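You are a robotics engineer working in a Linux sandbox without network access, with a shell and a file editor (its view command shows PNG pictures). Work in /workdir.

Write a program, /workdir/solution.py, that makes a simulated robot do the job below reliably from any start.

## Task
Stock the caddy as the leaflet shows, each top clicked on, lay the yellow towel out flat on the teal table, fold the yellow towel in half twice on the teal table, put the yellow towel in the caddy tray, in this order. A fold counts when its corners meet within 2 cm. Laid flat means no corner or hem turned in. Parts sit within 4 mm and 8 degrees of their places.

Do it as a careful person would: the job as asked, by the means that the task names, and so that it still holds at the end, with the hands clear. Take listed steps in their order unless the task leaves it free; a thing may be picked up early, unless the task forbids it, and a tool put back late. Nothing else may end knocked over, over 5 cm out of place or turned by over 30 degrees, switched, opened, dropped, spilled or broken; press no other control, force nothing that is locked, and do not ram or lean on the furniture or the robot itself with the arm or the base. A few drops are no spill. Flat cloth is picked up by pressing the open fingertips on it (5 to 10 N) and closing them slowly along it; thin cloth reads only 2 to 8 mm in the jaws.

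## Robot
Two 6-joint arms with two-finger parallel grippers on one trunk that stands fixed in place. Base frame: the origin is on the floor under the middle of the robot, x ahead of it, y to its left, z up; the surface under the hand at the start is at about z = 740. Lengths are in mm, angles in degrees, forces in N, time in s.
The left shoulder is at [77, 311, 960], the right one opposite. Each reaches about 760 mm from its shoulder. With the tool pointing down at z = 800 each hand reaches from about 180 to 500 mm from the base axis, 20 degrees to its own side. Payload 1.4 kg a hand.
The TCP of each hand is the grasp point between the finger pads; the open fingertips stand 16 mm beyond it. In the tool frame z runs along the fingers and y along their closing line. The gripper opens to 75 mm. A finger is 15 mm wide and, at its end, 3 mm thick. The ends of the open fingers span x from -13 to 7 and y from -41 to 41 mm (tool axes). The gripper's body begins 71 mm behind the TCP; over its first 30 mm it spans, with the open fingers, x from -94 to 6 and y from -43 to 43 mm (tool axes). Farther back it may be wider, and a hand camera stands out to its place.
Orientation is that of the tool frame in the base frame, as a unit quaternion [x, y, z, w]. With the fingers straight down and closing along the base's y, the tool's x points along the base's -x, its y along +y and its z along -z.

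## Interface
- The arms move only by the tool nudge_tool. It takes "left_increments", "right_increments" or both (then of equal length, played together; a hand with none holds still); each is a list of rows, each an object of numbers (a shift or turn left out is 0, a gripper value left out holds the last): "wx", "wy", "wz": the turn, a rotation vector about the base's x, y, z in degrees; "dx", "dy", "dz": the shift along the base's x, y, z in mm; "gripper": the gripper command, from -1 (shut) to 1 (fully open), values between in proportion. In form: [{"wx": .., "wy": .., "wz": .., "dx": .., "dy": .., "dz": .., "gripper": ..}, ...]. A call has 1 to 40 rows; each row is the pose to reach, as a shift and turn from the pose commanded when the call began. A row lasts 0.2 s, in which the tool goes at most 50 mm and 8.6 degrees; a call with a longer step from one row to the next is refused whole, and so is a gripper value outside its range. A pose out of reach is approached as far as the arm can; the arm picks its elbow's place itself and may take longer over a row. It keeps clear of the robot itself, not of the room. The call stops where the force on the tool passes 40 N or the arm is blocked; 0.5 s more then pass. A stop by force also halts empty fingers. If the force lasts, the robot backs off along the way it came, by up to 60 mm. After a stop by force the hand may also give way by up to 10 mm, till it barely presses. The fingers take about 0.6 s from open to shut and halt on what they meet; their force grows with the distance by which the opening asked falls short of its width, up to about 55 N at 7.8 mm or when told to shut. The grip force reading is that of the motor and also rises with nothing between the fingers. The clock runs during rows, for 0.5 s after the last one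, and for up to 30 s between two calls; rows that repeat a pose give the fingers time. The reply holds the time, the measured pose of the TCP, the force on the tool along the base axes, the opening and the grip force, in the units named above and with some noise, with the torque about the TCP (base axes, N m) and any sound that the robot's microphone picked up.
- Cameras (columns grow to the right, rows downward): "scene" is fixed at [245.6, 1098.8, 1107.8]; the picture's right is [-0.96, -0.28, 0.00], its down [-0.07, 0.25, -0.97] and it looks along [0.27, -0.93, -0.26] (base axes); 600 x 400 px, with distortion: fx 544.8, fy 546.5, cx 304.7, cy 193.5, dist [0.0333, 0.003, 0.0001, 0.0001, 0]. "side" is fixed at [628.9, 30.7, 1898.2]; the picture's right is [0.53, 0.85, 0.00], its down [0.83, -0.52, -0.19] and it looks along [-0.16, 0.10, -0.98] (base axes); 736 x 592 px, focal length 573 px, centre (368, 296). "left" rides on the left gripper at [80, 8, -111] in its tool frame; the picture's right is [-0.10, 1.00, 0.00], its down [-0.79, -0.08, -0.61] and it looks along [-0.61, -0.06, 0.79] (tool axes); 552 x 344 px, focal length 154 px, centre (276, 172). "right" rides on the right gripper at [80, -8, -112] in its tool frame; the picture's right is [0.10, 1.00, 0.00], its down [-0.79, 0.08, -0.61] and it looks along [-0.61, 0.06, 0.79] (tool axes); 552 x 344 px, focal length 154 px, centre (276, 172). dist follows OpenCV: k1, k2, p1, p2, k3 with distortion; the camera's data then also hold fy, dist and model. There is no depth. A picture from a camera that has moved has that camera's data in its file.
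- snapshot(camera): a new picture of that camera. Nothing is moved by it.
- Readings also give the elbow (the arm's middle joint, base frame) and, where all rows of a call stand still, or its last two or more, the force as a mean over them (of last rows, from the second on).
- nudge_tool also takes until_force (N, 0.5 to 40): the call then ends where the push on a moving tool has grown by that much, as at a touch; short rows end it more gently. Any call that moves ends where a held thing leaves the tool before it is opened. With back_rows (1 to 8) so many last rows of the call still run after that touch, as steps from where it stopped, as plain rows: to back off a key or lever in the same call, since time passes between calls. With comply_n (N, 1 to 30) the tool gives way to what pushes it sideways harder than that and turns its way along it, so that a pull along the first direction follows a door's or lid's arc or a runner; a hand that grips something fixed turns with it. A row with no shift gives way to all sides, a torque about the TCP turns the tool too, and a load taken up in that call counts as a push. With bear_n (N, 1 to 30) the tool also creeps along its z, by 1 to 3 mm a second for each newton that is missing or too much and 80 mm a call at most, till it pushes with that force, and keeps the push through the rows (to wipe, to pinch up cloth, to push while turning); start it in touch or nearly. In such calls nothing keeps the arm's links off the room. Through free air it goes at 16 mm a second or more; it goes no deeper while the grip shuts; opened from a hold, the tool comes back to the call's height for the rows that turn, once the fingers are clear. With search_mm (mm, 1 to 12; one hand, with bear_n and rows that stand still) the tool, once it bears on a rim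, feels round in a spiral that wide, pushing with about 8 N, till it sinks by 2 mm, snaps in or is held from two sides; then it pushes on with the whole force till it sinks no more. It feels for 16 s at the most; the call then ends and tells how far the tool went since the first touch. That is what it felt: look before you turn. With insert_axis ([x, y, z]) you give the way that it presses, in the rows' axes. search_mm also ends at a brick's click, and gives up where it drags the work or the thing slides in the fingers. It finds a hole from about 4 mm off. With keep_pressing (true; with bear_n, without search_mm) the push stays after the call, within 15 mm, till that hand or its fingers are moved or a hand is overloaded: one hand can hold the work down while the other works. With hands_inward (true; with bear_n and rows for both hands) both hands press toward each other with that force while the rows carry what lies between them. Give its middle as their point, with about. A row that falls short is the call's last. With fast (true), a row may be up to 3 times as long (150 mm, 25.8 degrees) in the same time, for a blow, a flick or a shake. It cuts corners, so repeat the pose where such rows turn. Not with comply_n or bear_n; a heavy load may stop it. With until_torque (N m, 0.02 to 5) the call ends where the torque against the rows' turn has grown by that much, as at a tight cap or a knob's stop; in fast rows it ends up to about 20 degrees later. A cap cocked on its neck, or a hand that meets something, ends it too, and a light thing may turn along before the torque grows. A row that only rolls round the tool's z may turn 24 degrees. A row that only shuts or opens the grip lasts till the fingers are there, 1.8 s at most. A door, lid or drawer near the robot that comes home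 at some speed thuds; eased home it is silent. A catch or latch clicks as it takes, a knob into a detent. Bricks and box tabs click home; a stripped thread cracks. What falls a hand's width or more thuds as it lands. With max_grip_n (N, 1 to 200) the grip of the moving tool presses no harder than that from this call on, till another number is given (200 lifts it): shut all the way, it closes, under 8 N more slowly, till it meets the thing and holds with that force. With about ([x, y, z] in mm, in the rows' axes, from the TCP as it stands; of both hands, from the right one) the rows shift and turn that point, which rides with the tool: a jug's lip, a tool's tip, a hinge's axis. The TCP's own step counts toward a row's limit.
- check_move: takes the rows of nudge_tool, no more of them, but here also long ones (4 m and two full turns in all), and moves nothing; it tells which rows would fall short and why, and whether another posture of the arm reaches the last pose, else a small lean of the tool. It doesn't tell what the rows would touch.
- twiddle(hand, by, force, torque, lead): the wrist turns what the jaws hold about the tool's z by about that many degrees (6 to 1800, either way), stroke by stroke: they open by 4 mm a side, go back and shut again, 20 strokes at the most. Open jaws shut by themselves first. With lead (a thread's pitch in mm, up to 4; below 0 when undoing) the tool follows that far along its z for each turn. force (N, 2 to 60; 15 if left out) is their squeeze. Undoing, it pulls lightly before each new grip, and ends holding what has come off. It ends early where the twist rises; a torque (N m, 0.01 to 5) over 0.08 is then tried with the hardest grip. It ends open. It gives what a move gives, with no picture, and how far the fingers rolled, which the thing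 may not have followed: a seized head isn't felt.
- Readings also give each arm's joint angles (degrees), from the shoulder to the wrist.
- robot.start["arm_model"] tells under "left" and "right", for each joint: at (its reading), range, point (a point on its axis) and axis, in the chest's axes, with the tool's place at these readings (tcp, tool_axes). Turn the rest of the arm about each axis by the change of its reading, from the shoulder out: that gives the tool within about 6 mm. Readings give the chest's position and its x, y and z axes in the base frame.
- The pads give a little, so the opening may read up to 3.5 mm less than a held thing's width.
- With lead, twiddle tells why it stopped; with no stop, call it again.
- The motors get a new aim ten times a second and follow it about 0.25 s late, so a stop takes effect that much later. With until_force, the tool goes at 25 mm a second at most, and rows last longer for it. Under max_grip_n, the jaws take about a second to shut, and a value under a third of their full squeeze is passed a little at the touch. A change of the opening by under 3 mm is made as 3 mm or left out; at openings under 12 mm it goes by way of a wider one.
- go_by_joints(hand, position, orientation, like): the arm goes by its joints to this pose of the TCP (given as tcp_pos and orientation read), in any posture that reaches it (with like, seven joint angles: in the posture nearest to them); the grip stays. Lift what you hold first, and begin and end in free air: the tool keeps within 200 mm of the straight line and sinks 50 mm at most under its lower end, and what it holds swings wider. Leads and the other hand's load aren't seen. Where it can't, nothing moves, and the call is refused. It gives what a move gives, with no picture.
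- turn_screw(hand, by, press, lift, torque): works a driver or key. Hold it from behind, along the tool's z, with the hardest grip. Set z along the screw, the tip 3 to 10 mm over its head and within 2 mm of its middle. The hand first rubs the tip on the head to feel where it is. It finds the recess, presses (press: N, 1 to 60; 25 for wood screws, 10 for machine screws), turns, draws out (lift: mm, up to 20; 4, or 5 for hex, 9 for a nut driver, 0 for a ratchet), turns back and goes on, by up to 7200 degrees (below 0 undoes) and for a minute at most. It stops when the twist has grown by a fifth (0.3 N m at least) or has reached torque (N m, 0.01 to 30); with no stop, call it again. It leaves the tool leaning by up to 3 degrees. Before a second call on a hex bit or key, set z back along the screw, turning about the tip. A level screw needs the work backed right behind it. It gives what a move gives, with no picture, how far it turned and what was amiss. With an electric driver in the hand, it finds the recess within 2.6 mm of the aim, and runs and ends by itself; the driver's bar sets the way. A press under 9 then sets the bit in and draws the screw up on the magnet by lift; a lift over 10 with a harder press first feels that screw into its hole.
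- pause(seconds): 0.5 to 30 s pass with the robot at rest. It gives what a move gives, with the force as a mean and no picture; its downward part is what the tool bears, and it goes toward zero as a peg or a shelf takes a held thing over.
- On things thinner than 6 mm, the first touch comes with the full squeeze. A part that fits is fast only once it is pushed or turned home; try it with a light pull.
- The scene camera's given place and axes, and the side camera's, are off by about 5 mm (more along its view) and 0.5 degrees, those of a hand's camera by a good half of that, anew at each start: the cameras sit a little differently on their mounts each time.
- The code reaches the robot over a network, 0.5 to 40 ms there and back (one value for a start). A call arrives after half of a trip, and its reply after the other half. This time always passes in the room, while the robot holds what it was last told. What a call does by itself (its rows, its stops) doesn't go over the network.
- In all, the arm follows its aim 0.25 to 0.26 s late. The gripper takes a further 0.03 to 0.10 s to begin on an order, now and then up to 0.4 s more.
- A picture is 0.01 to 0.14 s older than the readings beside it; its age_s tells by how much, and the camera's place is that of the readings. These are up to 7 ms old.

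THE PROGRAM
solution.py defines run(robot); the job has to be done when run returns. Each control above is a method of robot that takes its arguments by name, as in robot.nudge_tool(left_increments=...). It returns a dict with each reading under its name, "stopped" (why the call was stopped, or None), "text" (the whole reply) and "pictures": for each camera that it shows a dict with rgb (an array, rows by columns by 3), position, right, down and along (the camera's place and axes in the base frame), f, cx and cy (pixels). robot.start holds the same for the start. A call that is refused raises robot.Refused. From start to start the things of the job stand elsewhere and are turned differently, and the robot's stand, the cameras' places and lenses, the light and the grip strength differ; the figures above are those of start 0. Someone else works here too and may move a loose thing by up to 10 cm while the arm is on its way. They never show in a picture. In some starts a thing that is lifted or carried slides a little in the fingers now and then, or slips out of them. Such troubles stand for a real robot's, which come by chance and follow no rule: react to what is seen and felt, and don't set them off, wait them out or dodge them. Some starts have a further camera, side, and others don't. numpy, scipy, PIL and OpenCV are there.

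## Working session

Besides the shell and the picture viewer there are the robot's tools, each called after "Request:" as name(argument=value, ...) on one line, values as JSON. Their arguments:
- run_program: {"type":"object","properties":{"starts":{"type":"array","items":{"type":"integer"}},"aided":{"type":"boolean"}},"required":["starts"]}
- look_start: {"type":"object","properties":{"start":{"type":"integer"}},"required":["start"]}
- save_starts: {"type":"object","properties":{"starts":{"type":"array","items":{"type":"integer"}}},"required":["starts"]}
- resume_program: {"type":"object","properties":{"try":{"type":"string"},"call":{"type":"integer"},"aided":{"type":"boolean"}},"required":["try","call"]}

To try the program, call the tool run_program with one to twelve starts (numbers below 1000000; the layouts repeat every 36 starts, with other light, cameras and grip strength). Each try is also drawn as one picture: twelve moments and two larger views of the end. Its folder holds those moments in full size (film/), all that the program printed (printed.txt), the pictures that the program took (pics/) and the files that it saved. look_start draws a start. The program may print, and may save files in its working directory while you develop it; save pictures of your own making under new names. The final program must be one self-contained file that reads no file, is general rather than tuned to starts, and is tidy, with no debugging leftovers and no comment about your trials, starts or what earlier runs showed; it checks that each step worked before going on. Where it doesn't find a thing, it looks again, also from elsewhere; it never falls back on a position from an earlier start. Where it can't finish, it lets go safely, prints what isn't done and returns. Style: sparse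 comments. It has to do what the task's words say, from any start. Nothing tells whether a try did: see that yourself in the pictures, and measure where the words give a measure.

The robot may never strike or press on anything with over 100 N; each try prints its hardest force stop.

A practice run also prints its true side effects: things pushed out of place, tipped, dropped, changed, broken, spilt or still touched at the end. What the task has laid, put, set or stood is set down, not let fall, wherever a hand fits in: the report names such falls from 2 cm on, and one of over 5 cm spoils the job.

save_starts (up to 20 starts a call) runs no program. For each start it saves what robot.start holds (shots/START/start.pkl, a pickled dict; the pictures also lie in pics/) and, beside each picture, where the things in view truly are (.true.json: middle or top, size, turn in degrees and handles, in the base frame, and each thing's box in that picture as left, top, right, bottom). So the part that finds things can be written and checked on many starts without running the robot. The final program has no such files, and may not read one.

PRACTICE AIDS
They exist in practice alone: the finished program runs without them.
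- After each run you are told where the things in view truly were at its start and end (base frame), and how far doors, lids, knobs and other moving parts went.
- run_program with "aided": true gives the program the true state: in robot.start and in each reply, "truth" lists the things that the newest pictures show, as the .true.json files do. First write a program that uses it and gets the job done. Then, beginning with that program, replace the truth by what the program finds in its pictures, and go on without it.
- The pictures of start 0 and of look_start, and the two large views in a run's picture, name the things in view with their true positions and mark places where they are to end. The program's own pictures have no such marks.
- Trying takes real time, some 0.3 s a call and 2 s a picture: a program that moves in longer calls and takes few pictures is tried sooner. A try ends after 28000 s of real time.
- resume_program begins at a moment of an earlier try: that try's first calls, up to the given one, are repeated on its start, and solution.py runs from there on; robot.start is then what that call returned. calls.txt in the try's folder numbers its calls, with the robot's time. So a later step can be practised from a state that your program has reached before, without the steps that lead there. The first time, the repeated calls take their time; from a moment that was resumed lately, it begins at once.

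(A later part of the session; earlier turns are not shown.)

Request:
run_program(starts=[238,249,220,243,231,229,218,228,236,234,223,246], aided=true)

```text
start 238: the program ran to its end; ended at 608 s after 363 calls; force stops 0; side effects: none; picture: runs/035_start238/film.png
truly, at the start (base frame, mm): wax tin middle [407.0, -58.0, 760.0], turned 60.0 degrees; wax applicator middle [583.0, -83.0, 759.0], turned -60.0 degrees; polish bottle middle [314.0, -51.0, 789.0], turned -20.0 degrees; wax tin lid middle [593.0, -193.0, 746.0], turned -128.0 degrees; polish cap middle [310.0, -177.0, 750.0], turned -24.0 degrees; applicator grip middle [337.0, -277.0, 754.0], turned -151.0 degrees; yellow towel middle [380.0, -392.0, 763.0], its own corners [[392.0, -392.0, 743.0], [316.0, -500.0, 750.0], [433.0, -476.0, 764.0], [470.0, -283.0, 743.0]], 28% lying open; teal table top [591.0, -150.0, 740.0], turned -90.0 degrees; caddy tray top [420.0, 190.0, 748.0], turned -90.0 degrees; waxing caddy middle [420.0, 155.0, 755.0], turned -90.0 degrees
truly, at the end (base frame, mm): wax tin middle [348.0, 43.0, 768.0], turned 63.0 degrees; wax applicator middle [420.0, 43.0, 767.0], turned -8.0 degrees; polish bottle middle [492.0, 43.0, 797.0], turned 3.0 degrees; wax tin lid middle [348.0, 43.0, 784.0], turned -157.0 degrees; polish cap middle [492.0, 43.0, 842.0], turned 7.0 degrees; applicator grip middle [420.0, 43.0, 790.0], turned -77.0 degrees; yellow towel middle [407.0, 181.0, 765.0], its own corners [[344.0, 263.0, 757.0], [354.0, 278.0, 766.0], [337.0, 263.0, 772.0], [340.0, 263.0, 751.0]], 23% lying open; teal table top [591.0, -150.0, 740.0], turned -90.0 degrees; caddy tray top [420.0, 190.0, 748.0], turned -90.0 degrees; waxing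 caddy middle [420.0, 155.0, 755.0], turned -90.0 degrees

start 249: the program ran to its end; ended at 1063 s after 603 calls; force stops 0; side effects: none; picture: runs/035_start249/film.png
truly, at the start (base frame, mm): wax tin middle [313.0, -196.0, 760.0], turned -124.0 degrees; wax applicator middle [382.0, 8.0, 759.0], turned 13.0 degrees; polish bottle middle [637.0, -39.0, 789.0], turned 74.0 degrees; wax tin lid middle [530.0, -22.0, 746.0], turned 145.0 degrees; polish cap middle [412.0, -78.0, 750.0], turned 92.0 degrees; applicator grip middle [581.0, -192.0, 754.0], turned 132.0 degrees; yellow towel middle [387.0, -390.0, 764.0], its own corners [[395.0, -380.0, 743.0], [287.0, -489.0, 743.0], [416.0, -470.0, 776.0], [474.0, -279.0, 743.0]], 28% lying open; teal table top [591.0, -100.0, 740.0], turned -90.0 degrees; caddy tray top [420.0, 240.0, 748.0], turned -90.0 degrees; waxing caddy middle [420.0, 205.0, 755.0], turned -90.0 degrees
truly, at the end (base frame, mm): wax tin middle [348.0, 92.0, 768.0], turned -98.0 degrees; wax applicator middle [421.0, 92.0, 767.0], turned 51.0 degrees; polish bottle middle [491.0, 91.0, 797.0], turned 124.0 degrees; wax tin lid middle [348.0, 92.0, 784.0], turned 101.0 degrees; polish cap middle [491.0, 91.0, 842.0], turned 113.0 degrees; applicator grip middle [421.0, 92.0, 790.0], turned -159.0 degrees; yellow towel middle [437.0, -161.0, 745.0], its own corners [[590.0, -7.0, 746.0], [612.0, -272.0, 749.0], [317.0, -170.0, 748.0], [263.0, -21.0, 743.0]], 80% lying open; teal table top [591.0, -100.0, 740.0], turned -90.0 degrees; caddy tray top [420.0, 240.0, 748.0], turned -90.0 degrees; waxing caddy middle [420.0, 205.0, 755.0], turned -90.0 degrees
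Not done: lay the towel flat, fold it twice and put it in the tray (the towel would not come out right).

start 220: the program ran to its end; ended at 573 s after 345 calls; force stops 0; side effects: none; picture: runs/035_start220/film.png
truly, at the start (base frame, mm): wax tin middle [393.0, -69.0, 760.0], turned 145.0 degrees; wax applicator middle [433.0, 62.0, 759.0], turned 13.0 degrees; polish bottle middle [515.0, 85.0, 789.0], turned -35.0 degrees; wax tin lid middle [542.0, -6.0, 746.0], turned -95.0 degrees; polish cap middle [662.0, -65.0, 750.0], turned 154.0 degrees; applicator grip middle [641.0, 38.0, 754.0], turned -167.0 degrees; yellow towel middle [506.0, -260.0, 758.0], its own corners [[504.0, -253.0, 743.0], [470.0, -412.0, 743.0], [637.0, -327.0, 743.0], [534.0, -105.0, 743.0]], 39% lying open; teal table top [641.0, 0.0, 740.0], turned -90.0 degrees; caddy tray top [470.0, 340.0, 748.0], turned -90.0 degrees; waxing caddy middle [470.0, 305.0, 755.0], turned -90.0 degrees
truly, at the end (base frame, mm): wax tin middle [398.0, 193.0, 768.0], turned 146.0 degrees; wax applicator middle [470.0, 192.0, 767.0], turned 50.0 degrees; polish bottle middle [542.0, 193.0, 797.0], turned -23.0 degrees; wax tin lid middle [398.0, 193.0, 784.0], turned -125.0 degrees; polish cap middle [542.0, 193.0, 842.0], turned -149.0 degrees; applicator grip middle [470.0, 192.0, 790.0], turned -158.0 degrees; yellow towel middle [457.0, 332.0, 763.0], its own corners [[386.0, 414.0, 769.0], [403.0, 428.0, 757.0], [385.0, 420.0, 756.0], [391.0, 415.0, 751.0]], 25% lying open; teal table top [641.0, 0.0, 740.0], turned -90.0 degrees; caddy tray top [470.0, 340.0, 748.0], turned -90.0 degrees; waxing caddy middle [470.0, 305.0, 755.0], turned -90.0 degrees

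start 243: the program ran to its end; ended at 529 s after 319 calls; force stops 0; side effects: none; picture: runs/035_start243/film.png
truly, at the start (base frame, mm): wax tin middle [556.0, 148.0, 760.0], turned -15.0 degrees; wax applicator middle [419.0, -24.0, 759.0], turned -154.0 degrees; polish bottle middle [722.0, 79.0, 789.0], turned -124.0 degrees; wax tin lid middle [589.0, 34.0, 746.0], turned -99.0 degrees; polish cap middle [365.0, 111.0, 750.0], turned 121.0 degrees; applicator grip middle [450.0, 58.0, 754.0], turned -23.0 degrees; yellow towel middle [555.0, -204.0, 761.0], its own corners [[564.0, -210.0, 743.0], [430.0, -293.0, 753.0], [583.0, -289.0, 780.0], [653.0, -107.0, 743.0]], 31% lying open; teal table top [641.0, 50.0, 740.0], turned -90.0 degrees; caddy tray top [470.0, 390.0, 748.0], turned -90.0 degrees; waxing caddy middle [470.0, 355.0, 755.0], turned -90.0 degrees
truly, at the end (base frame, mm): wax tin middle [398.0, 241.0, 768.0], turned -23.0 degrees; wax applicator middle [471.0, 241.0, 767.0], turned -121.0 degrees; polish bottle middle [542.0, 242.0, 797.0], turned -126.0 degrees; wax tin lid middle [398.0, 241.0, 784.0], turned -131.0 degrees; polish cap middle [542.0, 242.0, 842.0], turned 145.0 degrees; applicator grip middle [471.0, 241.0, 790.0], turned 1.0 degrees; yellow towel middle [457.0, 380.0, 766.0], its own corners [[393.0, 461.0, 751.0], [394.0, 467.0, 769.0], [397.0, 472.0, 761.0], [394.0, 474.0, 753.0]], 22% lying open; teal table top [641.0, 50.0, 740.0], turned -90.0 degrees; caddy tray top [470.0, 390.0, 748.0], turned -90.0 degrees; waxing caddy middle [470.0, 355.0, 755.0], turned -90.0 degrees

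start 231: the program ran to its end; ended at 569 s after 354 calls; force stops 0; side effects: none; picture: runs/035_start231/film.png
truly, at the start (base frame, mm): wax tin middle [472.0, -56.0, 760.0], turned 91.0 degrees; wax applicator middle [279.0, -165.0, 759.0], turned 37.0 degrees; polish bottle middle [356.0, -88.0, 789.0], turned 84.0 degrees; wax tin lid middle [443.0, -169.0, 746.0], turned 59.0 degrees; polish cap middle [534.0, -95.0, 750.0], turned 118.0 degrees; applicator grip middle [206.0, -72.0, 754.0], turned 10.0 degrees; yellow towel middle [350.0, -427.0, 763.0], its own corners [[351.0, -413.0, 743.0], [307.0, -553.0, 746.0], [431.0, -504.0, 765.0], [407.0, -286.0, 743.0]], 32% lying open; teal table top [491.0, -150.0, 740.0], turned -90.0 degrees; caddy tray top [320.0, 190.0, 748.0], turned -90.0 degrees; waxing caddy middle [320.0, 155.0, 755.0], turned -90.0 degrees; leaflet middle [624.0, 262.0, 873.0], turned -92.0 degrees
truly, at the end (base frame, mm): wax tin middle [249.0, 43.0, 768.0], turned 34.0 degrees; wax applicator middle [320.0, 43.0, 767.0], turned 73.0 degrees; polish bottle middle [392.0, 43.0, 797.0], turned 99.0 degrees; wax tin lid middle [249.0, 43.0, 784.0], turned 65.0 degrees; polish cap middle [392.0, 43.0, 842.0], turned 175.0 degrees; applicator grip middle [320.0, 43.0, 790.0], turned -42.0 degrees; yellow towel middle [306.0, 181.0, 764.0], its own corners [[237.0, 265.0, 757.0], [251.0, 276.0, 755.0], [233.0, 264.0, 773.0], [236.0, 265.0, 751.0]], 24% lying open; teal table top [491.0, -150.0, 740.0], turned -90.0 degrees; caddy tray top [320.0, 190.0, 748.0], turned -90.0 degrees; waxing caddy middle [320.0, 155.0, 755.0], turned -90.0 degrees; leaflet middle [624.0, 262.0, 873.0], turned -92.0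 degrees

start 229: the program ran to its end; ended at 561 s after 350 calls; force stops 0; side effects: none; picture: runs/035_start229/film.png
truly, at the start (base frame, mm): wax tin middle [335.0, -140.0, 760.0], turned -82.0 degrees; wax applicator middle [399.0, -56.0, 759.0], turned 151.0 degrees; polish bottle middle [533.0, 64.0, 789.0], turned 152.0 degrees; wax tin lid middle [230.0, -164.0, 746.0], turned -88.0 degrees; polish cap middle [348.0, 13.0, 750.0], turned -69.0 degrees; applicator grip middle [198.0, 9.0, 754.0], turned 106.0 degrees; yellow towel middle [349.0, -399.0, 760.0], its own corners [[350.0, -399.0, 742.0], [285.0, -537.0, 743.0], [421.0, -486.0, 743.0], [408.0, -257.0, 743.0]], 35% lying open; teal table top [491.0, -100.0, 740.0], turned -90.0 degrees; caddy tray top [320.0, 240.0, 748.0], turned -90.0 degrees; waxing caddy middle [320.0, 205.0, 755.0], turned -90.0 degrees
truly, at the end (base frame, mm): wax tin middle [247.0, 92.0, 768.0], turned -102.0 degrees; wax applicator middle [320.0, 93.0, 767.0], turned 172.0 degrees; polish bottle middle [392.0, 92.0, 797.0], turned 146.0 degrees; wax tin lid middle [247.0, 92.0, 784.0], turned -122.0 degrees; polish cap middle [392.0, 92.0, 842.0], turned -56.0 degrees; applicator grip middle [320.0, 93.0, 790.0], turned 99.0 degrees; yellow towel middle [302.0, 234.0, 765.0], its own corners [[235.0, 316.0, 768.0], [252.0, 331.0, 761.0], [241.0, 325.0, 756.0], [237.0, 322.0, 751.0]], 22% lying open; teal table top [491.0, -100.0, 740.0], turned -90.0 degrees; caddy tray top [320.0, 240.0, 748.0], turned -90.0 degrees; waxing caddy middle [320.0, 205.0, 755.0], turned -90.0 degrees; leaflet middle [606.0, 338.0, 873.0], turned -83.0 degrees

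start 218: the program ran to its end; ended at 873 s after 502 calls; force stops 0; side effects: none; picture: runs/035_start218/film.png
truly, at the start (base frame, mm): wax tin middle [636.0, -157.0, 760.0], turned -37.0 degrees; wax applicator middle [383.0, -191.0, 759.0], turned 64.0 degrees; polish bottle middle [556.0, 4.0, 789.0], turned -73.0 degrees; wax tin lid middle [475.0, -114.0, 746.0], turned 28.0 degrees; polish cap middle [345.0, -83.0, 750.0], turned -77.0 degrees; applicator grip middle [573.0, -86.0, 754.0], turned -3.0 degrees; yellow towel middle [450.0, -425.0, 761.0], its own corners [[450.0, -418.0, 742.0], [383.0, -529.0, 764.0], [519.0, -501.0, 770.0], [494.0, -282.0, 743.0]], 34% lying open; teal table top [541.0, -150.0, 740.0], turned -90.0 degrees; caddy tray top [370.0, 190.0, 748.0], turned -90.0 degrees; waxing caddy middle [370.0, 155.0, 755.0], turned -90.0 degrees
truly, at the end (base frame, mm): wax tin middle [298.0, 43.0, 768.0], turned 49.0 degrees; wax applicator middle [369.0, 42.0, 767.0], turned 80.0 degrees; polish bottle middle [442.0, 42.0, 797.0], turned -75.0 degrees; wax tin lid middle [298.0, 43.0, 784.0], turned -50.0 degrees; polish cap middle [442.0, 42.0, 842.0], turned -56.0 degrees; applicator grip middle [369.0, 42.0, 790.0], turned 68.0 degrees; yellow towel middle [333.0, -216.0, 747.0], its own corners [[265.0, -376.0, 756.0], [267.0, -388.0, 745.0], [239.0, -65.0, 743.0], [246.0, -63.0, 760.0]], 51% lying open; teal table top [541.0, -150.0, 740.0], turned -90.0 degrees; caddy tray top [370.0, 190.0, 748.0], turned -90.0 degrees; waxing caddy middle [370.0, 155.0, 755.0], turned -90.0 degrees
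Not done: lay the towel flat, fold it twice and put it in the tray (the towel would not come out right).

start 228: the program ran to its end; ended at 758 s after 449 calls; force stops 0; side effects: none; picture: runs/035_start228/film.png
truly, at the start (base frame, mm): wax tin middle [594.0, 8.0, 760.0], turned -84.0 degrees; wax applicator middle [352.0, -172.0, 759.0], turned -154.0 degrees; polish bottle middle [493.0, -17.0, 789.0], turned 85.0 degrees; wax tin lid middle [580.0, -131.0, 746.0], turned 56.0 degrees; polish cap middle [282.0, -22.0, 750.0], turned -132.0 degrees; applicator grip middle [260.0, -243.0, 754.0], turned -145.0 degrees; yellow towel middle [386.0, -383.0, 762.0], its own corners [[391.0, -399.0, 743.0], [282.0, -458.0, 751.0], [387.0, -489.0, 755.0], [499.0, -285.0, 743.0]], 31% lying open; teal table top [541.0, -100.0, 740.0], turned -90.0 degrees; caddy tray top [370.0, 240.0, 748.0], turned -90.0 degrees; waxing caddy middle [370.0, 205.0, 755.0], turned -90.0 degrees; leaflet middle [674.0, 308.0, 873.0], turned -82.0 degrees
truly, at the end (base frame, mm): wax tin middle [297.0, 93.0, 768.0], turned -60.0 degrees; wax applicator middle [369.0, 92.0, 767.0], turned -129.0 degrees; polish bottle middle [443.0, 92.0, 797.0], turned 93.0 degrees; wax tin lid middle [297.0, 93.0, 784.0], turned 17.0 degrees; polish cap middle [443.0, 92.0, 842.0], turned -105.0 degrees; applicator grip middle [369.0, 92.0, 790.0], turned -108.0 degrees; yellow towel middle [353.0, 231.0, 765.0], its own corners [[291.0, 313.0, 751.0], [298.0, 324.0, 756.0], [294.0, 330.0, 760.0], [286.0, 314.0, 766.0]], 23% lying open; teal table top [541.0, -100.0, 740.0], turned -90.0 degrees; caddy tray top [370.0, 240.0, 748.0], turned -90.0 degrees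; waxing caddy middle [370.0, 205.0, 755.0], turned -90.0 degrees; leaflet middle [674.0, 308.0, 873.0], turned -82.0 degrees

start 236: the program ran to its end; ended at 471 s after 300 calls; force stops 0; side effects: none; picture: runs/035_start236/film.png
truly, at the start (base frame, mm): wax tin middle [328.0, 26.0, 760.0], turned 177.0 degrees; wax applicator middle [302.0, 205.0, 759.0], turned 66.0 degrees; polish bottle middle [553.0, 176.0, 789.0], turned 121.0 degrees; wax tin lid middle [537.0, 57.0, 746.0], turned 73.0 degrees; polish cap middle [436.0, 199.0, 750.0], turned -67.0 degrees; applicator grip middle [382.0, 94.0, 754.0], turned -108.0 degrees; yellow towel middle [371.0, -170.0, 762.0], its own corners [[376.0, -167.0, 743.0], [265.0, -285.0, 747.0], [395.0, -251.0, 784.0], [464.0, -53.0, 743.0]], 31% lying open; teal table top [491.0, 100.0, 740.0], turned -90.0 degrees; caddy tray top [320.0, 440.0, 748.0], turned -90.0 degrees; waxing caddy middle [320.0, 405.0, 755.0], turned -90.0 degrees; leaflet middle [610.0, 482.0, 873.0], turned -100.0 degrees
truly, at the end (base frame, mm): wax tin middle [248.0, 292.0, 768.0], turned 145.0 degrees; wax applicator middle [319.0, 292.0, 767.0], turned 85.0 degrees; polish bottle middle [392.0, 293.0, 797.0], turned 133.0 degrees; wax tin lid middle [248.0, 292.0, 784.0], turned 8.0 degrees; polish cap middle [392.0, 293.0, 842.0], turned -53.0 degrees; applicator grip middle [319.0, 292.0, 790.0], turned -137.0 degrees; yellow towel middle [306.0, 430.0, 764.0], its own corners [[239.0, 511.0, 773.0], [248.0, 521.0, 760.0], [243.0, 522.0, 753.0], [252.0, 522.0, 751.0]], 24% lying open; teal table top [491.0, 100.0, 740.0], turned -90.0 degrees; caddy tray top [320.0, 440.0, 748.0], turned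 -90.0 degrees; waxing caddy middle [320.0, 405.0, 755.0], turned -90.0 degrees; leaflet middle [610.0, 482.0, 873.0], turned -100.0 degrees

start 234: the program ran to its end; ended at 486 s after 320 calls; force stops 0; side effects: none; picture: runs/035_start234/film.png
truly, at the start (base frame, mm): wax tin middle [435.0, 205.0, 760.0], turned -82.0 degrees; wax applicator middle [298.0, 147.0, 759.0], turned 13.0 degrees; polish bottle middle [538.0, 116.0, 789.0], turned 142.0 degrees; wax tin lid middle [652.0, 163.0, 746.0], turned 30.0 degrees; polish cap middle [451.0, 68.0, 750.0], turned -2.0 degrees; applicator grip middle [426.0, 126.0, 754.0], turned 81.0 degrees; yellow towel middle [474.0, -172.0, 759.0], its own corners [[467.0, -170.0, 742.0], [414.0, -322.0, 743.0], [565.0, -242.0, 748.0], [512.0, -24.0, 743.0]], 39% lying open; teal table top [591.0, 100.0, 740.0], turned -90.0 degrees; caddy tray top [420.0, 440.0, 748.0], turned -90.0 degrees; waxing caddy middle [420.0, 405.0, 755.0], turned -90.0 degrees
truly, at the end (base frame, mm): wax tin middle [348.0, 292.0, 768.0], turned -99.0 degrees; wax applicator middle [420.0, 291.0, 767.0], turned 46.0 degrees; polish bottle middle [492.0, 291.0, 797.0], turned 163.0 degrees; wax tin lid middle [348.0, 292.0, 784.0], turned -18.0 degrees; polish cap middle [492.0, 291.0, 842.0], turned 29.0 degrees; applicator grip middle [420.0, 291.0, 790.0], turned 106.0 degrees; yellow towel middle [405.0, 431.0, 765.0], its own corners [[343.0, 522.0, 760.0], [333.0, 514.0, 770.0], [339.0, 511.0, 751.0], [342.0, 522.0, 753.0]], 23% lying open; teal table top [591.0, 100.0, 740.0], turned -90.0 degrees; caddy tray top [420.0, 440.0, 748.0], turned -90.0 degrees; waxing caddy middle [420.0,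 405.0, 755.0], turned -90.0 degrees

start 223: the program ran to its end; ended at 573 s after 367 calls; force stops 0; side effects: none; picture: runs/035_start223/film.png
truly, at the start (base frame, mm): wax tin middle [394.0, 32.0, 760.0], turned -52.0 degrees; wax applicator middle [280.0, 151.0, 759.0], turned -40.0 degrees; polish bottle middle [549.0, 256.0, 789.0], turned -49.0 degrees; wax tin lid middle [450.0, 152.0, 746.0], turned -160.0 degrees; polish cap middle [611.0, 76.0, 750.0], turned -17.0 degrees; applicator grip middle [264.0, -33.0, 754.0], turned -142.0 degrees; yellow towel middle [475.0, -224.0, 761.0], its own corners [[482.0, -221.0, 743.0], [380.0, -344.0, 743.0], [544.0, -301.0, 782.0], [561.0, -112.0, 743.0]], 33% lying open; teal table top [541.0, 50.0, 740.0], turned -90.0 degrees; caddy tray top [370.0, 390.0, 748.0], turned -90.0 degrees; waxing caddy middle [370.0, 355.0, 755.0], turned -90.0 degrees
truly, at the end (base frame, mm): wax tin middle [297.0, 242.0, 768.0], turned -57.0 degrees; wax applicator middle [370.0, 241.0, 767.0], turned 2.0 degrees; polish bottle middle [442.0, 242.0, 797.0], turned -53.0 degrees; wax tin lid middle [297.0, 242.0, 784.0], turned -138.0 degrees; polish cap middle [442.0, 242.0, 842.0], turned -4.0 degrees; applicator grip middle [370.0, 241.0, 790.0], turned -93.0 degrees; yellow towel middle [355.0, 380.0, 765.0], its own corners [[290.0, 472.0, 762.0], [291.0, 468.0, 768.0], [292.0, 461.0, 751.0], [294.0, 474.0, 757.0]], 23% lying open; teal table top [541.0, 50.0, 740.0], turned -90.0 degrees; caddy tray top [370.0, 390.0, 748.0], turned -90.0 degrees; waxing caddy middle [370.0, 355.0, 755.0], turned -90.0 degrees

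start 246: the program ran to its end; ended at 604 s after 366 calls; force stops 0; side effects: none; picture: runs/035_start246/film.png
truly, at the start (base frame, mm): wax tin middle [238.0, 92.0, 760.0], turned 7.0 degrees; wax applicator middle [524.0, 107.0, 759.0], turned 37.0 degrees; polish bottle middle [372.0, 14.0, 789.0], turned -22.0 degrees; wax tin lid middle [495.0, -51.0, 746.0], turned 5.0 degrees; polish cap middle [441.0, 79.0, 750.0], turned 159.0 degrees; applicator grip middle [298.0, -86.0, 754.0], turned -91.0 degrees; yellow towel middle [356.0, -255.0, 761.0], its own corners [[359.0, -258.0, 743.0], [312.0, -403.0, 743.0], [435.0, -331.0, 743.0], [401.0, -117.0, 743.0]], 37% lying open; teal table top [491.0, 0.0, 740.0], turned -90.0 degrees; caddy tray top [320.0, 340.0, 748.0], turned -90.0 degrees; waxing caddy middle [320.0, 305.0, 755.0], turned -90.0 degrees; leaflet middle [681.0, 421.0, 873.0], turned -99.0 degrees
truly, at the end (base frame, mm): wax tin middle [247.0, 193.0, 768.0], turned -3.0 degrees; wax applicator middle [320.0, 193.0, 767.0], turned 80.0 degrees; polish bottle middle [392.0, 192.0, 797.0], turned 3.0 degrees; wax tin lid middle [247.0, 193.0, 784.0], turned 87.0 degrees; polish cap middle [392.0, 192.0, 842.0], turned 171.0 degrees; applicator grip middle [320.0, 193.0, 790.0], turned -146.0 degrees; yellow towel middle [303.0, 333.0, 765.0], its own corners [[241.0, 417.0, 751.0], [233.0, 418.0, 768.0], [241.0, 425.0, 762.0], [247.0, 426.0, 756.0]], 23% lying open; teal table top [491.0, 0.0, 740.0], turned -90.0 degrees; caddy tray top [320.0, 340.0, 748.0], turned -90.0 degrees; waxing caddy middle [320.0, 305.0, 755.0], turned -90.0 degrees; leaflet middle [681.0, 421.0, 873.0], turned -99.0 degrees
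```

```bash
cd /workdir; python3 fs.py '035*'; python3 t62.py '035*' | grep -vE "take|over \["; for s in 249 218; do echo == $s; grep -E "checkpoint pass|flat\?|folded\?|fold plans|peel|drag|ABANDON|lay [-0-9]|aside|stow|lay over" runs/035_start$s/notes.txt | cut -c1-150; done
```

```text
035_218       half L  -3  -1 R   3   4 | aside L  -2  -2 R   4   2 | qu   -3  -3,   7   7,   1  -5 z30 S 14 | qu   -3  -3,   7   7,   1  -5 z30 S 14 | qu   -3  -3,   7   7,   1  -5 z30 S 14 | qu   -3  -3,   7   7,   1  -5 z30 S 14 | qu   -3  -3,   7   7,   1  -5 z30 S 14 | qu   -3  -3,   7   7,   1  -5 z30 S 14 | qu   -3  -3,   7   7,   1  -5 z30 S 14 | qu   14  43, -47 -77,   0-283 z15 S326 | aside L  21 326 R  41 259 | aside L  -2 319 R   1 327 |
   
035_220       half L  -4   3 R   4  15 | aside L  -3   0 R   6   8 | qu   -3  -1,  13  10,   5  -4 z23 S 19 | end   -6   5,  12  13,  -5  -1 z29 S 22 |
035_223       half L   6   1 R  -6  11 | aside L   7   0 R  -8   8 | qu    2   1,  -5   1,  -1   0 z29 S  7 | end    2  13,  -2  11,  -1   7 z28 S 13 |
035_228       half L   2   1 R   8   8 | aside L   0 -16 R  17 -11 | qu   77-255,  -2  14,  94 -37 z2 S280 | aside L  12-289 R-307 -33 | aside L  -1-323 R  -6-327 |
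    half L  15  -3 R   3   6 | aside L  15  -5 R   4   3 | aside L  14  -7 R   3   2 | qu   10  -5,   5   7,  -1  -7 z28 S 15 | end    7  11,   3  17,  -5   1 z26 S 17 |
035_229       half L   4  -2 R   7   8 | aside L   6  -3 R   8   5 | qu    4  -3,  17   8,   6  -4 z23 S 18 | end    4   3,  15   9,  -2  -6 z28 S 22 |
035_231       half L  -4  -7 R  15   6 | aside L  -2  -6 R  11   6 | qu   -1  -5,  13  11,   3  -1 z22 S 21 | end    1   0,  15  11,  -3  -1 z33 S 21 |
035_234       half L   3   1 R   4   6 | aside L   3   0 R   5   4 | qu    1   1,   4   2,  -4  -7 z23 S 12 | end    3  11,   4  11,  -6   3 z30 S 12 |
035_236       half L  -6  -2 R   2  14 | aside L  -6  -1 R   0  13 | aside L  -6  -4 R   0   7 | qu   -5  -6,   3   0,   1 -13 z23 S 13 | end   -9   0,  -4  -1, -13 -11 z33 S 17 |
035_238       half L   3  -3 R   3   6 | aside L   4  -3 R   4   4 | qu    4  -2,   8  16,   3   3 z25 S 18 | end    4   0,  14  15,  -3   0 z32 S 22 |
035_243       half L  -1   8 R   2  13 | aside L   0   7 R  -3  10 | qu    0   6,   3   5,   5   0 z25 S  7 | end    1  13,   4  11,   1   6 z29 S 13 |
035_246       half L  11  -5 R   3   4 | aside L  12  -6 R   1   5 | qu    6   0,   2   2,  -3  -6 z22 S 10 | end    6   9,   0   8,  -8   1 z28 S 16 |
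035_249       half L  24   7 R  18   7 | aside L  26   3 R  26   1 | qu   16 192, -12 272, -90 164 z3 S272 | aside L 210 233 R-253 185 |
half 13 median [ 3. -1.  3.  7.] std [8. 4. 6. 4.]
aside 20 median [ 4. -2.  4.  5.] std [ 45. 150.  87. 124.]
qu 17 median [-3. -3.  7.  7.  1. -5.] std [4. 3. 5. 4. 3. 3.]
end 10 median [ 2.  7.  4. 11. -4.  0.] std [5. 5. 7. 5. 4. 5.]
035_start218
    L low [-10.  -4.]  top [ 48. -13.  14.]sh  16 hem   9 cr  -9 lack   8 | R low [2. 0.]      top [29. 32. 18.]   sh  16 hem  -4 cr   4 lack   0 |
    L low [-17.  -4.]  top [ 50. -12.  13.]sh  10 hem  15 cr -15 lack   8 | R low [-1.  2.]    top [34. 30. 19.]   sh  16 hem  -1 cr  -4 lack  -8 |
    L low [-24.  -4.]  top [ 50. -12.  16.]sh   4 hem  23 cr -24 lack   7 | R low [-1.  0.]    top [39. 32. 18.]   sh  23 hem  -0 cr  -3 lack  -7 |
    L low [-30.  -4.]  top [ 51. -12.  14.]sh  -2 hem  28 cr -27 lack  11 | R low [-1.  0.]    top [43. 32. 18.]   sh  28 hem   0 cr  -3 lack  -6 |
    L low [-36.  -2.]  top [-3. -1. 18.]                                  | R low [-26.   1.]  top [ 3.  4. 11.]                                  |
035_start218
    L low [ 3. -3.]    top [ 38. -21.  22.]sh  16 hem  -3 cr  14 lack  31 | R low [ 6. -1.]    top [30. 25. 17.]   sh  16 hem  -7 cr  16 lack  19 |
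    L low [-5. -4.]    top [ 20. -20.  22.]sh  -9 hem   4 cr  -6 lack   3 | R low [ 5. -1.]    top [16. 24. 17.]   sh   1 hem  -6 cr   9 lack   8 |
    L low [-10.  -4.]  top [ 23. -20.  22.]sh -11 hem   8 cr  -8 lack   8 | R low [ 2. -1.]    top [13. 25. 17.]   sh  -5 hem  -3 cr   6 lack   5 |
    L low [-14.  -4.]  top [ 20. -20.  21.]sh -18 hem  13 cr -12 lack   9 | R low [ 0. -1.]    top [11. 24. 17.]   sh  -9 hem  -2 cr   3 lack   3 |
035_start220
    L low [-2. -1.]    top [ 44. -21.  12.]sh  16 hem   2 cr  -8 lack  -4 | R low [6. 2.]      top [38. 27. 14.]   sh  16 hem  -7 cr  -5 lack -25 |
    L low [-7. -1.]    top [ 53. -17.  11.]sh  19 hem nan cr -10 lack  -7 | R low [4. 3.]      top [60. 23. 16.]   sh  36 hem  -4 cr   5 lack   2 |
    L low [-27.   4.]  top [-4.  3. 14.]                                  | R low [-8.  8.]    top [ 4. 15. 16.]                                  |
035_start223
    L low [-2. -4.]    top [ 41. -11.  13.]sh  16 hem   3 cr  10 lack  34 | R low [ 4. -1.]    top [37. 20. 15.]   sh  16 hem  -2 cr  19 lack  34 |
    L low [-4. -3.]    top [19. -9. 12.]   sh -10 hem   5 cr  -5 lack   7 | R low [ 1. -1.]    top [11. 21. 14.]   sh -10 hem   0 cr   4 lack   7 |
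    L low [-10.  -2.]  top [ 14. -11.  13.]sh -16 hem  10 cr -11 lack   6 | R low [-2.  0.]    top [ 9. 21. 14.]   sh -16 hem   3 cr   1 lack   7 |
    L low [-15.  -2.]  top [ 14. -11.  12.]sh -21 hem  16 cr -16 lack   8 | R low [-6.  0.]    top [ 6. 20. 13.]   sh -22 hem   7 cr  -4 lack   5 |
    L low [-26.  -4.]  top [ 6.  1. 23.]                                  | R low [-3. -1.]    top [-6. 11. 15.]                                  |
035_start228
    L low [-2.  0.]    top [43. -6. 11.]   sh  16 hem   3 cr   4 lack  22 | R low [-1.  2.]    top [37. 21. 20.]   sh  16 hem   1 cr  12 lack  26 |
    L low [-7. -1.]    top [30. -5. 12.]   sh  -2 hem   8 cr   3 lack  29 | R low [-4.  3.]    top [19. 21. 20.]   sh  -5 hem   3 cr  -5 lack  -4 |
    L low [-14.  -1.]  top [13. -5. 13.]   sh -24 hem  14 cr -20 lack  -5 | R low [-4.  2.]    top [22. 22. 20.]   sh  -2 hem   3 cr  -2 lack   2 |
    L low [-16.   2.]  top [ 2.  1. 19.]                                  | R low [-4.  3.]    top [ 8.  8. 12.]                                  |
035_start228
    L low [ 2. -1.]    top [ 36. -14.  10.]sh  16 hem  -1 cr   6 lack  17 | R low [ 3. -1.]    top [30. 18. 18.]   sh  16 hem  -4 cr  13 lack  18 |
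    L low [-5.  0.]    top [ 26. -15.  12.]sh   2 hem   5 cr  -4 lack   9 | R low [ 1. -1.]    top [17. 17. 18.]   sh   1 hem  -1 cr   3 lack   4 |
    L low [-10.  -1.]  top [ 24. -15.  11.]sh  -5 hem  10 cr -10 lack   7 | R low [-1. -2.]    top [16. 18. 18.]   sh  -2 hem   0 cr  -0 lack   0 |
    L low [-20.  -2.]  top [15. -3. 25.]                                  | R low [ 1. -2.]    top [ 3.  6. 14.]                                  |
035_start229
    L low [ 0. -4.]    top [39. -9. 13.]   sh  16 hem  -0 cr   9 lack  25 | R low [3. 1.]      top [32. 25. 19.]   sh  16 hem  -6 cr   4 lack  -4 |
    L low [-5. -6.]    top [26. -8. 17.]   sh  -4 hem   4 cr  -6 lack   4 | R low [ 2. -2.]    top [43. 31. 21.]   sh  19 hem  -4 cr   6 lack   5 |
    L low [-5. -2.]    top [ 4. -2. 18.]                                  | R low [-11.  -2.]  top [ 7.  8. 10.]                                  |
035_start231
    L low [8. 2.]      top [ 28. -20.  15.]sh  16 hem  -6 cr  13 lack  20 | R low [3. 4.]      top [32. 22. 11.]   sh  16 hem  -4 cr  13 lack  18 |
    L low [4. 1.]      top [ 17. -17.  13.]sh  -0 hem  -4 cr   6 lack  12 | R low [2. 4.]      top [19. 22. 11.]   sh   1 hem  -3 cr  -0 lack  -6 |
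    L low [3. 2.]      top [  9. -18.  13.]sh -10 hem  -3 cr  -1 lack   1 | R low [-2.  5.]    top [27. 20. 11.]   sh   6 hem   2 cr  -2 lack   1 |
    L low [9. 4.]      top [-4. -7. 12.]                                  | R low [-3.  7.]    top [15.  6. 24.]                                  |
035_start234
    L low [ 3. -2.]    top [324.  -3.  10.]                               | R low [ 6. -1.]    top [322.   9.   9.]                               |
035_start234
    L low [-5. -3.]    top [ 41. -22.  20.]sh  16 hem   5 cr   7 lack  32 | R low [-2.  2.]    top [43. 20. 18.]   sh  16 hem   1 cr  16 lack  34 |
    L low [-12.  -4.]  top [ 22. -21.  19.]sh -10 hem  11 cr  -8 lack  14 | R low [-4.  2.]    top [18. 18. 19.]   sh -10 hem   3 cr  -0 lack   6 |
    L low [-16.  -2.]  top [ 16. -24.  20.]sh -21 hem  16 cr -18 lack   5 | R low [-6.  2.]    top [16. 18. 18.]   sh -15 hem   4 cr  -0 lack   7 |
    L low [-26.  -3.]  top [ 3.  1. 18.]                                  | R low [-5.  1.]    top [ 4.  6. 13.]                                  |
035_start236
    L low [-1. -1.]    top [ 38. -13.  21.]sh  16 hem   4 cr  10 lack  36 | R low [ 4. -1.]    top [29. 23. 15.]   sh  16 hem  -5 cr   6 lack   2 |
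    L low [-11.  -1.]  top [ 18. -14.  21.]sh -10 hem  12 cr -10 lack  13 | R low [0. 1.]      top [32. 19. 13.]   sh  14 hem   0 cr  12 lack  25 |
    L low [-15.  -1.]  top [ 13. -13.  20.]sh -20 hem  16 cr -14 lack  12 | R low [-2.  2.]    top [15. 19. 14.]   sh  -6 hem   2 cr   4 lack  11 |
    L low [-19.  -1.]  top [  6. -12.  21.]sh -29 hem  20 cr -21 lack   6 | R low [-4.  2.]    top [ 6. 19. 14.]   sh -14 hem   3 cr  -3 lack  -1 |
    L low [-18.  -1.]  top [-6. -2.  9.]                                  | R low [-8.  3.]    top [ 2. 14. 22.]                                  |
035_start238
    L low [ 1. -3.]    top [ 34. -11.  16.]sh  16 hem  -1 cr  15 lack  37 | R low [4. 3.]      top [36. 22. 21.]   sh  16 hem  -4 cr  -0 lack  -8 |
    L low [ 0. -3.]    top [ 10. -15.  18.]sh -10 hem  -0 cr  -6 lack  -3 | R low [ 0. -1.]    top [48. 26. 21.]   sh  23 hem   0 cr   5 lack  11 |
    L low [ 0. -3.]    top [ 13. -14.  18.]sh  -7 hem   1 cr  -4 lack   2 | R low [-1. -1.]    top [44. 25. 23.]   sh  14 hem   2 cr   2 lack   8 |
    L low [-1. -4.]    top [ 12. -13.  18.]sh  -9 hem   2 cr  -5 lack   1 | R low [-3.  5.]    top [38. 19. 21.]   sh   8 hem   3 cr  -3 lack   0 |
    L low [-3.  5.]    top [ 3. -3. 17.]                                  | R low [-16.   6.]  top [3. 6. 9.]                                     |
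035_start243
    L low [-11.  -2.]  top [ 55. -28.  14.]sh  16 hem  10 cr -16 lack  -4 | R low [3. 2.]      top [40. 23. 19.]   sh  16 hem  -2 cr   2 lack   1 |
    L low [-17.   0.]  top [-1.  8. 13.]                                  | R low [-7.  1.]    top [ 2. 13. 12.]                                  |
035_start246
    L low [-4. -3.]    top [ 41. -14.  11.]sh  16 hem   3 cr  -5 lack   4 | R low [ 2. -1.]    top [36. 29. 21.]   sh  16 hem  -1 cr  16 lack  30 |
    L low [-2. -1.]    top [ 36. -16.  10.]sh  13 hem   2 cr  -7 lack  -1 | R low [1. 0.]      top [12. 25. 23.]   sh  -8 hem  -0 cr  -0 lack  -1 |
    L low [-11.   2.]  top [11. -5. 26.]                                  | R low [1. 4.]      top [ 3.  4. 14.]                                  |
035_start249
    L low [ 0. -2.]    top [32. -2.  8.]   sh  16 hem   1 cr  15 lack  39 | R low [-7.  3.]    top [38. 24. 20.]   sh  16 hem   8 cr  10 lack  35 |
    L low [ -2. -13.]  top [106.   2.  18.]                               | R low [ 16. -11.]  top [194.  34.  12.]                               |
035_start249
    L low [4. 1.]      top [327.  -6.   4.]                               | R low [2. 0.]      top [323.   1.   3.]                               |
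035_start249
    L low [7. 2.]      top [ 35. -37.  12.]                               | R low [-1.  2.]    top [ 99. -28.   8.]                               |
035_start249
    L low [-2. -1.]    top [ 31. -19.  20.]sh  16 hem   2 cr  -2 lack   8 | R low [1. 0.]      top [43. 23. 19.]   sh  16 hem  -1 cr   4 lack   7 |
    L low [-5. -2.]    top [ 27. -18.  18.]sh   9 hem   5 cr  -8 lack   4 | R low [1. 8.]      top [31. 15. 15.]   sh  10 hem  -2 cr  -4 lack -11 |
    L low [-10.  -3.]  top [ 33. -12.  18.]sh   7 hem  -4 cr -10 lack -20 | R low [-1.  8.]    top [44. 16. 17.]   sh  19 hem   5 cr   3 lack  16 |
    L low [-14.  -4.]  top [53. -9. 18.]   sh  22 hem  -2 cr  -1 lack   2 | R low [-4.  2.]    top [32. 19. 14.]   sh   7 hem   5 cr  10 lack  30 |
    L low [-20.  -3.]  top [24.  7. 12.]                                  | R low [-5.  3.]    top [18.  7. 13.]                                  |
== 249
[202 295s 585r] checkpoint pass
[208 307s 605r] flat? [146.3 236.2 177.2 138.5] stray 50.69 area 0.28 [ 90.9  88.7  90.7 118. ]
[231 342s 727r] lay -1 590.58 287.58
[236 356s 778r] checkpoint pass
[242 365s 794r] flat? [ 38.8 288.9 333.2 440.3] stray 28.40 area 0.49 [119.   75.6 113.7  60.4]
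[256 387s 869r] lay 1 215 583.58
[261 399s 913r] checkpoint pass
[264 403s 920r] flat? [331.6 324.  333.9 332.8] stray 6.70 area 0.99 [95.4 93.  86.3 87.3]
[264 403s 921r] fold plans 1.25 True [16.3 25.8]
[276 425s 983r] lay over [16. 16.] hem [0.9 7.7] crease [14.8  9.8] lack [39.4 34.9]
[277 427s 989r] ABANDON [('left', 0.0), ('right', 1.7)]
[281 438s 1028r] checkpoint pass
[287 455s 1052r] flat? [204.1 316.9 182.4 332.8] stray 21.79 area 0.58 [ 92.8 132.3  87.3  89.7]
[287 455s 1052r] folded? 1 [204.7 341.2] fill 0.908
[287 455s 1052r] peel 9
[288 459s 1057r] peel 5
[302 480s 1127r] lay -1 660.58 287.58
[307 495s 1181r] checkpoint pass
[310 499s 1190r] flat? [330.6 334.5 330.9 340.8] stray 8.68 area 1.00 [ 85.1 100.7  92.5  82.1]
[310 499s 1191r] fold plans -0.90 True [25.8 20.8]
[320 517s 1242r] checkpoint pass
[326 528s 1265r] flat? [326.8 324.  329.9 338.1] stray 7.19 area 1.00 [ 91.1 106.3  94.   83.4]
[326 528s 1266r] fold plans -1.37 True [30.5 25.7]
[336 550s 1357r] ABANDON [('left', 0.0), ('right', 3.6)]
[340 561s 1415r] checkpoint pass
[346 579s 1450r] flat? [217.4 331.7 182.4 332.1] stray 25.17 area 0.61 [89.8 94.6 99.7 92.7]
[346 579s 1450r] folded? 1 [215.8 359.9] fill 0.873
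[346 579s 1450r] peel 9
[356 608s 1571r] checkpoint pass
[362 616s 1590r] flat? [0. 0. 0. 0.] stray inf area 0.50 None
[379 644s 1719r] lay 1 215 583.58
[384 656s 1784r] checkpoint pass
[397 673s 1823r] flat? [0. 0. 0. 0.] stray inf area 0.89 None
[404 692s 1871r] drag right [ 315.2 -242.4] [-55.2 -60. ]
[406 697s 1893r] checkpoint pass
[414 716s 1934r] flat? [333.3 337.7 284.7 330. ] stray 19.46 area 0.95 [ 91.3  82.4 106.1  92.7]
[431 745s 2037r] lay 1 215 583.58
[436 757s 2090r] checkpoint pass
[443 766s 2107r] flat? [332.8 330.6 279.1 340.2] stray 6.15 area 0.92 [88.9 83.2 97.1 91.6]
[457 786s 2186r] lay -1 660.58 287.58
[462 800s 2250r] checkpoint pass
[465 804s 2258r] flat? [333.4 334.9 330.  341.6] stray 7.17 area 1.00 [89.4 89.2 90.1 79.6]
[465 804s 2259r] fold plans -0.58 True [22.6 15.5]
[479 830s 2352r] lay over [16. 16.] hem [ 2.4 -0.9] crease [-2.3  4.5] lack [8.2 7.1]
[482 834s 2376r] lay over [ 9.4 10.3] hem [ 5.4 -2.1] crease [-7.6 -3.6] lack [  3.5 -11.4]
[486 847s 2433r] lay over [ 6.7 19.4] hem [-3.6  4.6] crease [-10.2   3.1] lack [-19.6  15.5]
[490 859s 2501r] lay over [22.3  7.1] hem [-1.5  4.7] crease [-1.4 10.2] lack [ 2.2 29.9]
[494 862s 2518r] checkpoint pass
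[500 875s 2547r] flat? [178.1 332.2 181.2 321.9] stray 8.85 area 0.54 [ 89.7  93.7  92.3 103. ]
[500 875s 2547r] folded? 1 [185.  337.2] fill 0.956
[500 875s 2547r] peel 9
[500 875s 2547r] peel 5
[514 897s 2684r] lay 1 215 583.58
[519 909s 2785r] checkpoint pass
[526 918s 2810r] flat? [183.4 330.5 177.6 327.1] stray 8.18 area 0.54 [ 94.3  88.9  91.6 104.1]
[526 918s 2810r] peel 9
[536 948s 2943r] checkpoint pass
[548 967s 2987r] flat? [107.5 298.8 119.4 101.7] stray 145.67 area 0.32 [114.1  87.1  94.3  91.5]
[563 989s 3136r] lay -1 660.58 287.58
[568 1004s 3270r] checkpoint pass
[580 1018s 3308r] flat? [285.7 290.1 196.9 348.5] stray 73.01 area 0.54 [ 85.3  86.9 116.2  81.5]
[596 1042s 3435r] lay 1 215 583.58
== 218
[201 289s 604r] checkpoint pass
[209 307s 637r] flat? [146.8 253.4 187.7 124.8] stray 49.42 area 0.34 [124.  140.2  93.5 109.5]
[215 326s 688r] drag right [ 466.6 -267.1] [-30.1 221.7]
[217 332s 710r] checkpoint pass
[229 347s 744r] flat? [0. 0. 0. 0.] stray inf area 0.65 None
[246 376s 841r] lay 1 215 578.00
[251 389s 894r] checkpoint pass
[259 405s 923r] flat? [334.8 323.3 314.3 319.5] stray 11.04 area 0.93 [ 86.9  93.4 106.3  88.9]
[273 427s 993r] lay -1 655.00 282.00
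[278 441s 1047r] checkpoint pass
[284 455s 1070r] flat? [333.9 331.7 332.4 331.2] stray 3.28 area 1.00 [92.7 89.6 93.6 87.5]
[284 455s 1072r] fold plans 0.28 True [69.9 70. ]
[298 484s 1159r] lay over [16. 16.] hem [ 8.9 -3.6] crease [-9.   3.7] lack [7.8 0.1]
[301 489s 1187r] lay over [ 9.8 15.9] hem [15.2 -0.7] crease [-15.3  -3.5] lack [ 7.9 -8.4]
[304 494s 1212r] lay over [ 3.5 22.6] hem [23.2 -0.2] crease [-23.6  -3.1] lack [ 7.1 -6.6]
[307 498s 1240r] lay over [-2.2 27.9] hem [28.5  0.3] crease [-27.  -3.] lack [10.9 -5.5]
[311 501s 1257r] checkpoint pass
[323 519s 1294r] flat? [166.7 334.6 172.  329.2] stray 6.57 area 0.50 [93.  89.  90.9 94.2]
[323 519s 1294r] folded? 1 [173.1 336.6] fill 0.954
[330 537s 1364r] aside [313.1 -56.7] [ 45.7 -91.3] 92.68
[332 543s 1402r] checkpoint pass
[343 573s 1465r] flat? [163.9 331.  170.6 332.2] stray 2.88 area 0.50 [94.9 89.3 92.2 97.4]
[343 573s 1465r] folded? 1 [172.6 335.2] fill 0.956
[357 605s 1601r] checkpoint pass
[363 614s 1621r] flat? [175.9 160.2 173.2 160.3] stray 5.61 area 0.26 [91.  88.2 97.5 99.6]
[363 614s 1621r] folded? 1 [168.5 176.8] fill 0.951
[363 614s 1621r] folded? 2 [168.5 176.8] fill 0.951
[363 614s 1621r] checkpoint stow
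[364 618s 1629r] checkpoint pass
[370 624s 1644r] flat? [174.6 160.3 173.5 159.9] stray 5.44 area 0.26 [ 90.   89.9  94.7 100.8]
[370 624s 1644r] folded? 1 [168.4 176.4] fill 0.949
[370 624s 1644r] folded? 2 [168.4 176.4] fill 0.949
[370 624s 1644r] checkpoint stow
[371 629s 1651r] checkpoint pass
[377 635s 1665r] flat? [174.8 157.4 173.3 161.8] stray 6.37 area 0.26 [ 88.1  90.7  98.9 101.3]
[377 635s 1665r] folded? 1 [168.1 177. ] fill 0.946
[377 635s 1665r] folded? 2 [168.1 177. ] fill 0.946
[377 635s 1665r] checkpoint stow
[378 639s 1674r] checkpoint pass
[384 646s 1689r] flat? [174.8 159.8 172.4 160.8] stray 5.69 area 0.26 [89.2 88.9 95.8 99.9]
[384 646s 1689r] folded? 2 [167.9 176.8] fill 0.948
[384 646s 1689r] checkpoint stow
[385 650s 1697r] checkpoint pass
[391 656s 1712r] flat? [175.2 159.7 172.5 162.6] stray 5.56 area 0.26 [ 87.5  91.   95.  100.8]
[391 656s 1712r] folded? 2 [169.1 176.3] fill 0.951
[391 656s 1712r] checkpoint stow
[392 660s 1718r] checkpoint pass
[398 666s 1733r] flat? [173.9 160.3 172.6 161.3] stray 5.50 area 0.26 [ 88.9  90.5  93.9 101.2]
[398 666s 1733r] folded? 2 [168.6 176.3] fill 0.945
[398 666s 1733r] checkpoint stow
[399 671s 1740r] checkpoint pass
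[405 676s 1755r] flat? [174.5 158.1 177.  162.3] stray 7.49 area 0.26 [87.  87.6 95.7 97. ]
[405 676s 1755r] peel 22
[415 705s 1876r] checkpoint pass
[421 715s 1899r] flat? [321.6  65.1 179.2 233.8] stray 76.92 area 0.37 [ 38.9 135.7  95.3 115.6]
[434 737s 2002r] lay -1 655.00 282.00
[439 752s 2068r] checkpoint pass
[448 771s 2106r] flat? [320.8 333.8 333.8 282. ] stray 31.85 area 0.95 [ 78.9  92.8  88.2 117.8]
[463 798s 2197r] lay 1 215 578.00
[468 811s 2254r] checkpoint pass
[474 820s 2273r] flat? [334.2 320.9 331.9 328.5] stray 6.53 area 0.99 [87.3 92.3 97.2 97.3]
[474 820s 2274r] fold plans 0.24 True [59.4 58.5]
[487 846s 2356r] lay over [16. 16.] hem [-2.7 -7. ] crease [14.1 16.5] lack [30.8 18.9]
[490 851s 2387r] lay over [-8.7  0.9] hem [ 3.5 -5.6] crease [-5.9  9.4] lack [3.3 7.5]
[493 856s 2413r] lay over [-11.3  -5.2] hem [ 8. -3.] crease [-8.1  5.6] lack [7.9 5. ]
[496 861s 2437r] lay over [-17.6  -9.2] hem [13.  -1.6] crease [-12.4   3.2] lack [9.2 3.3]
```

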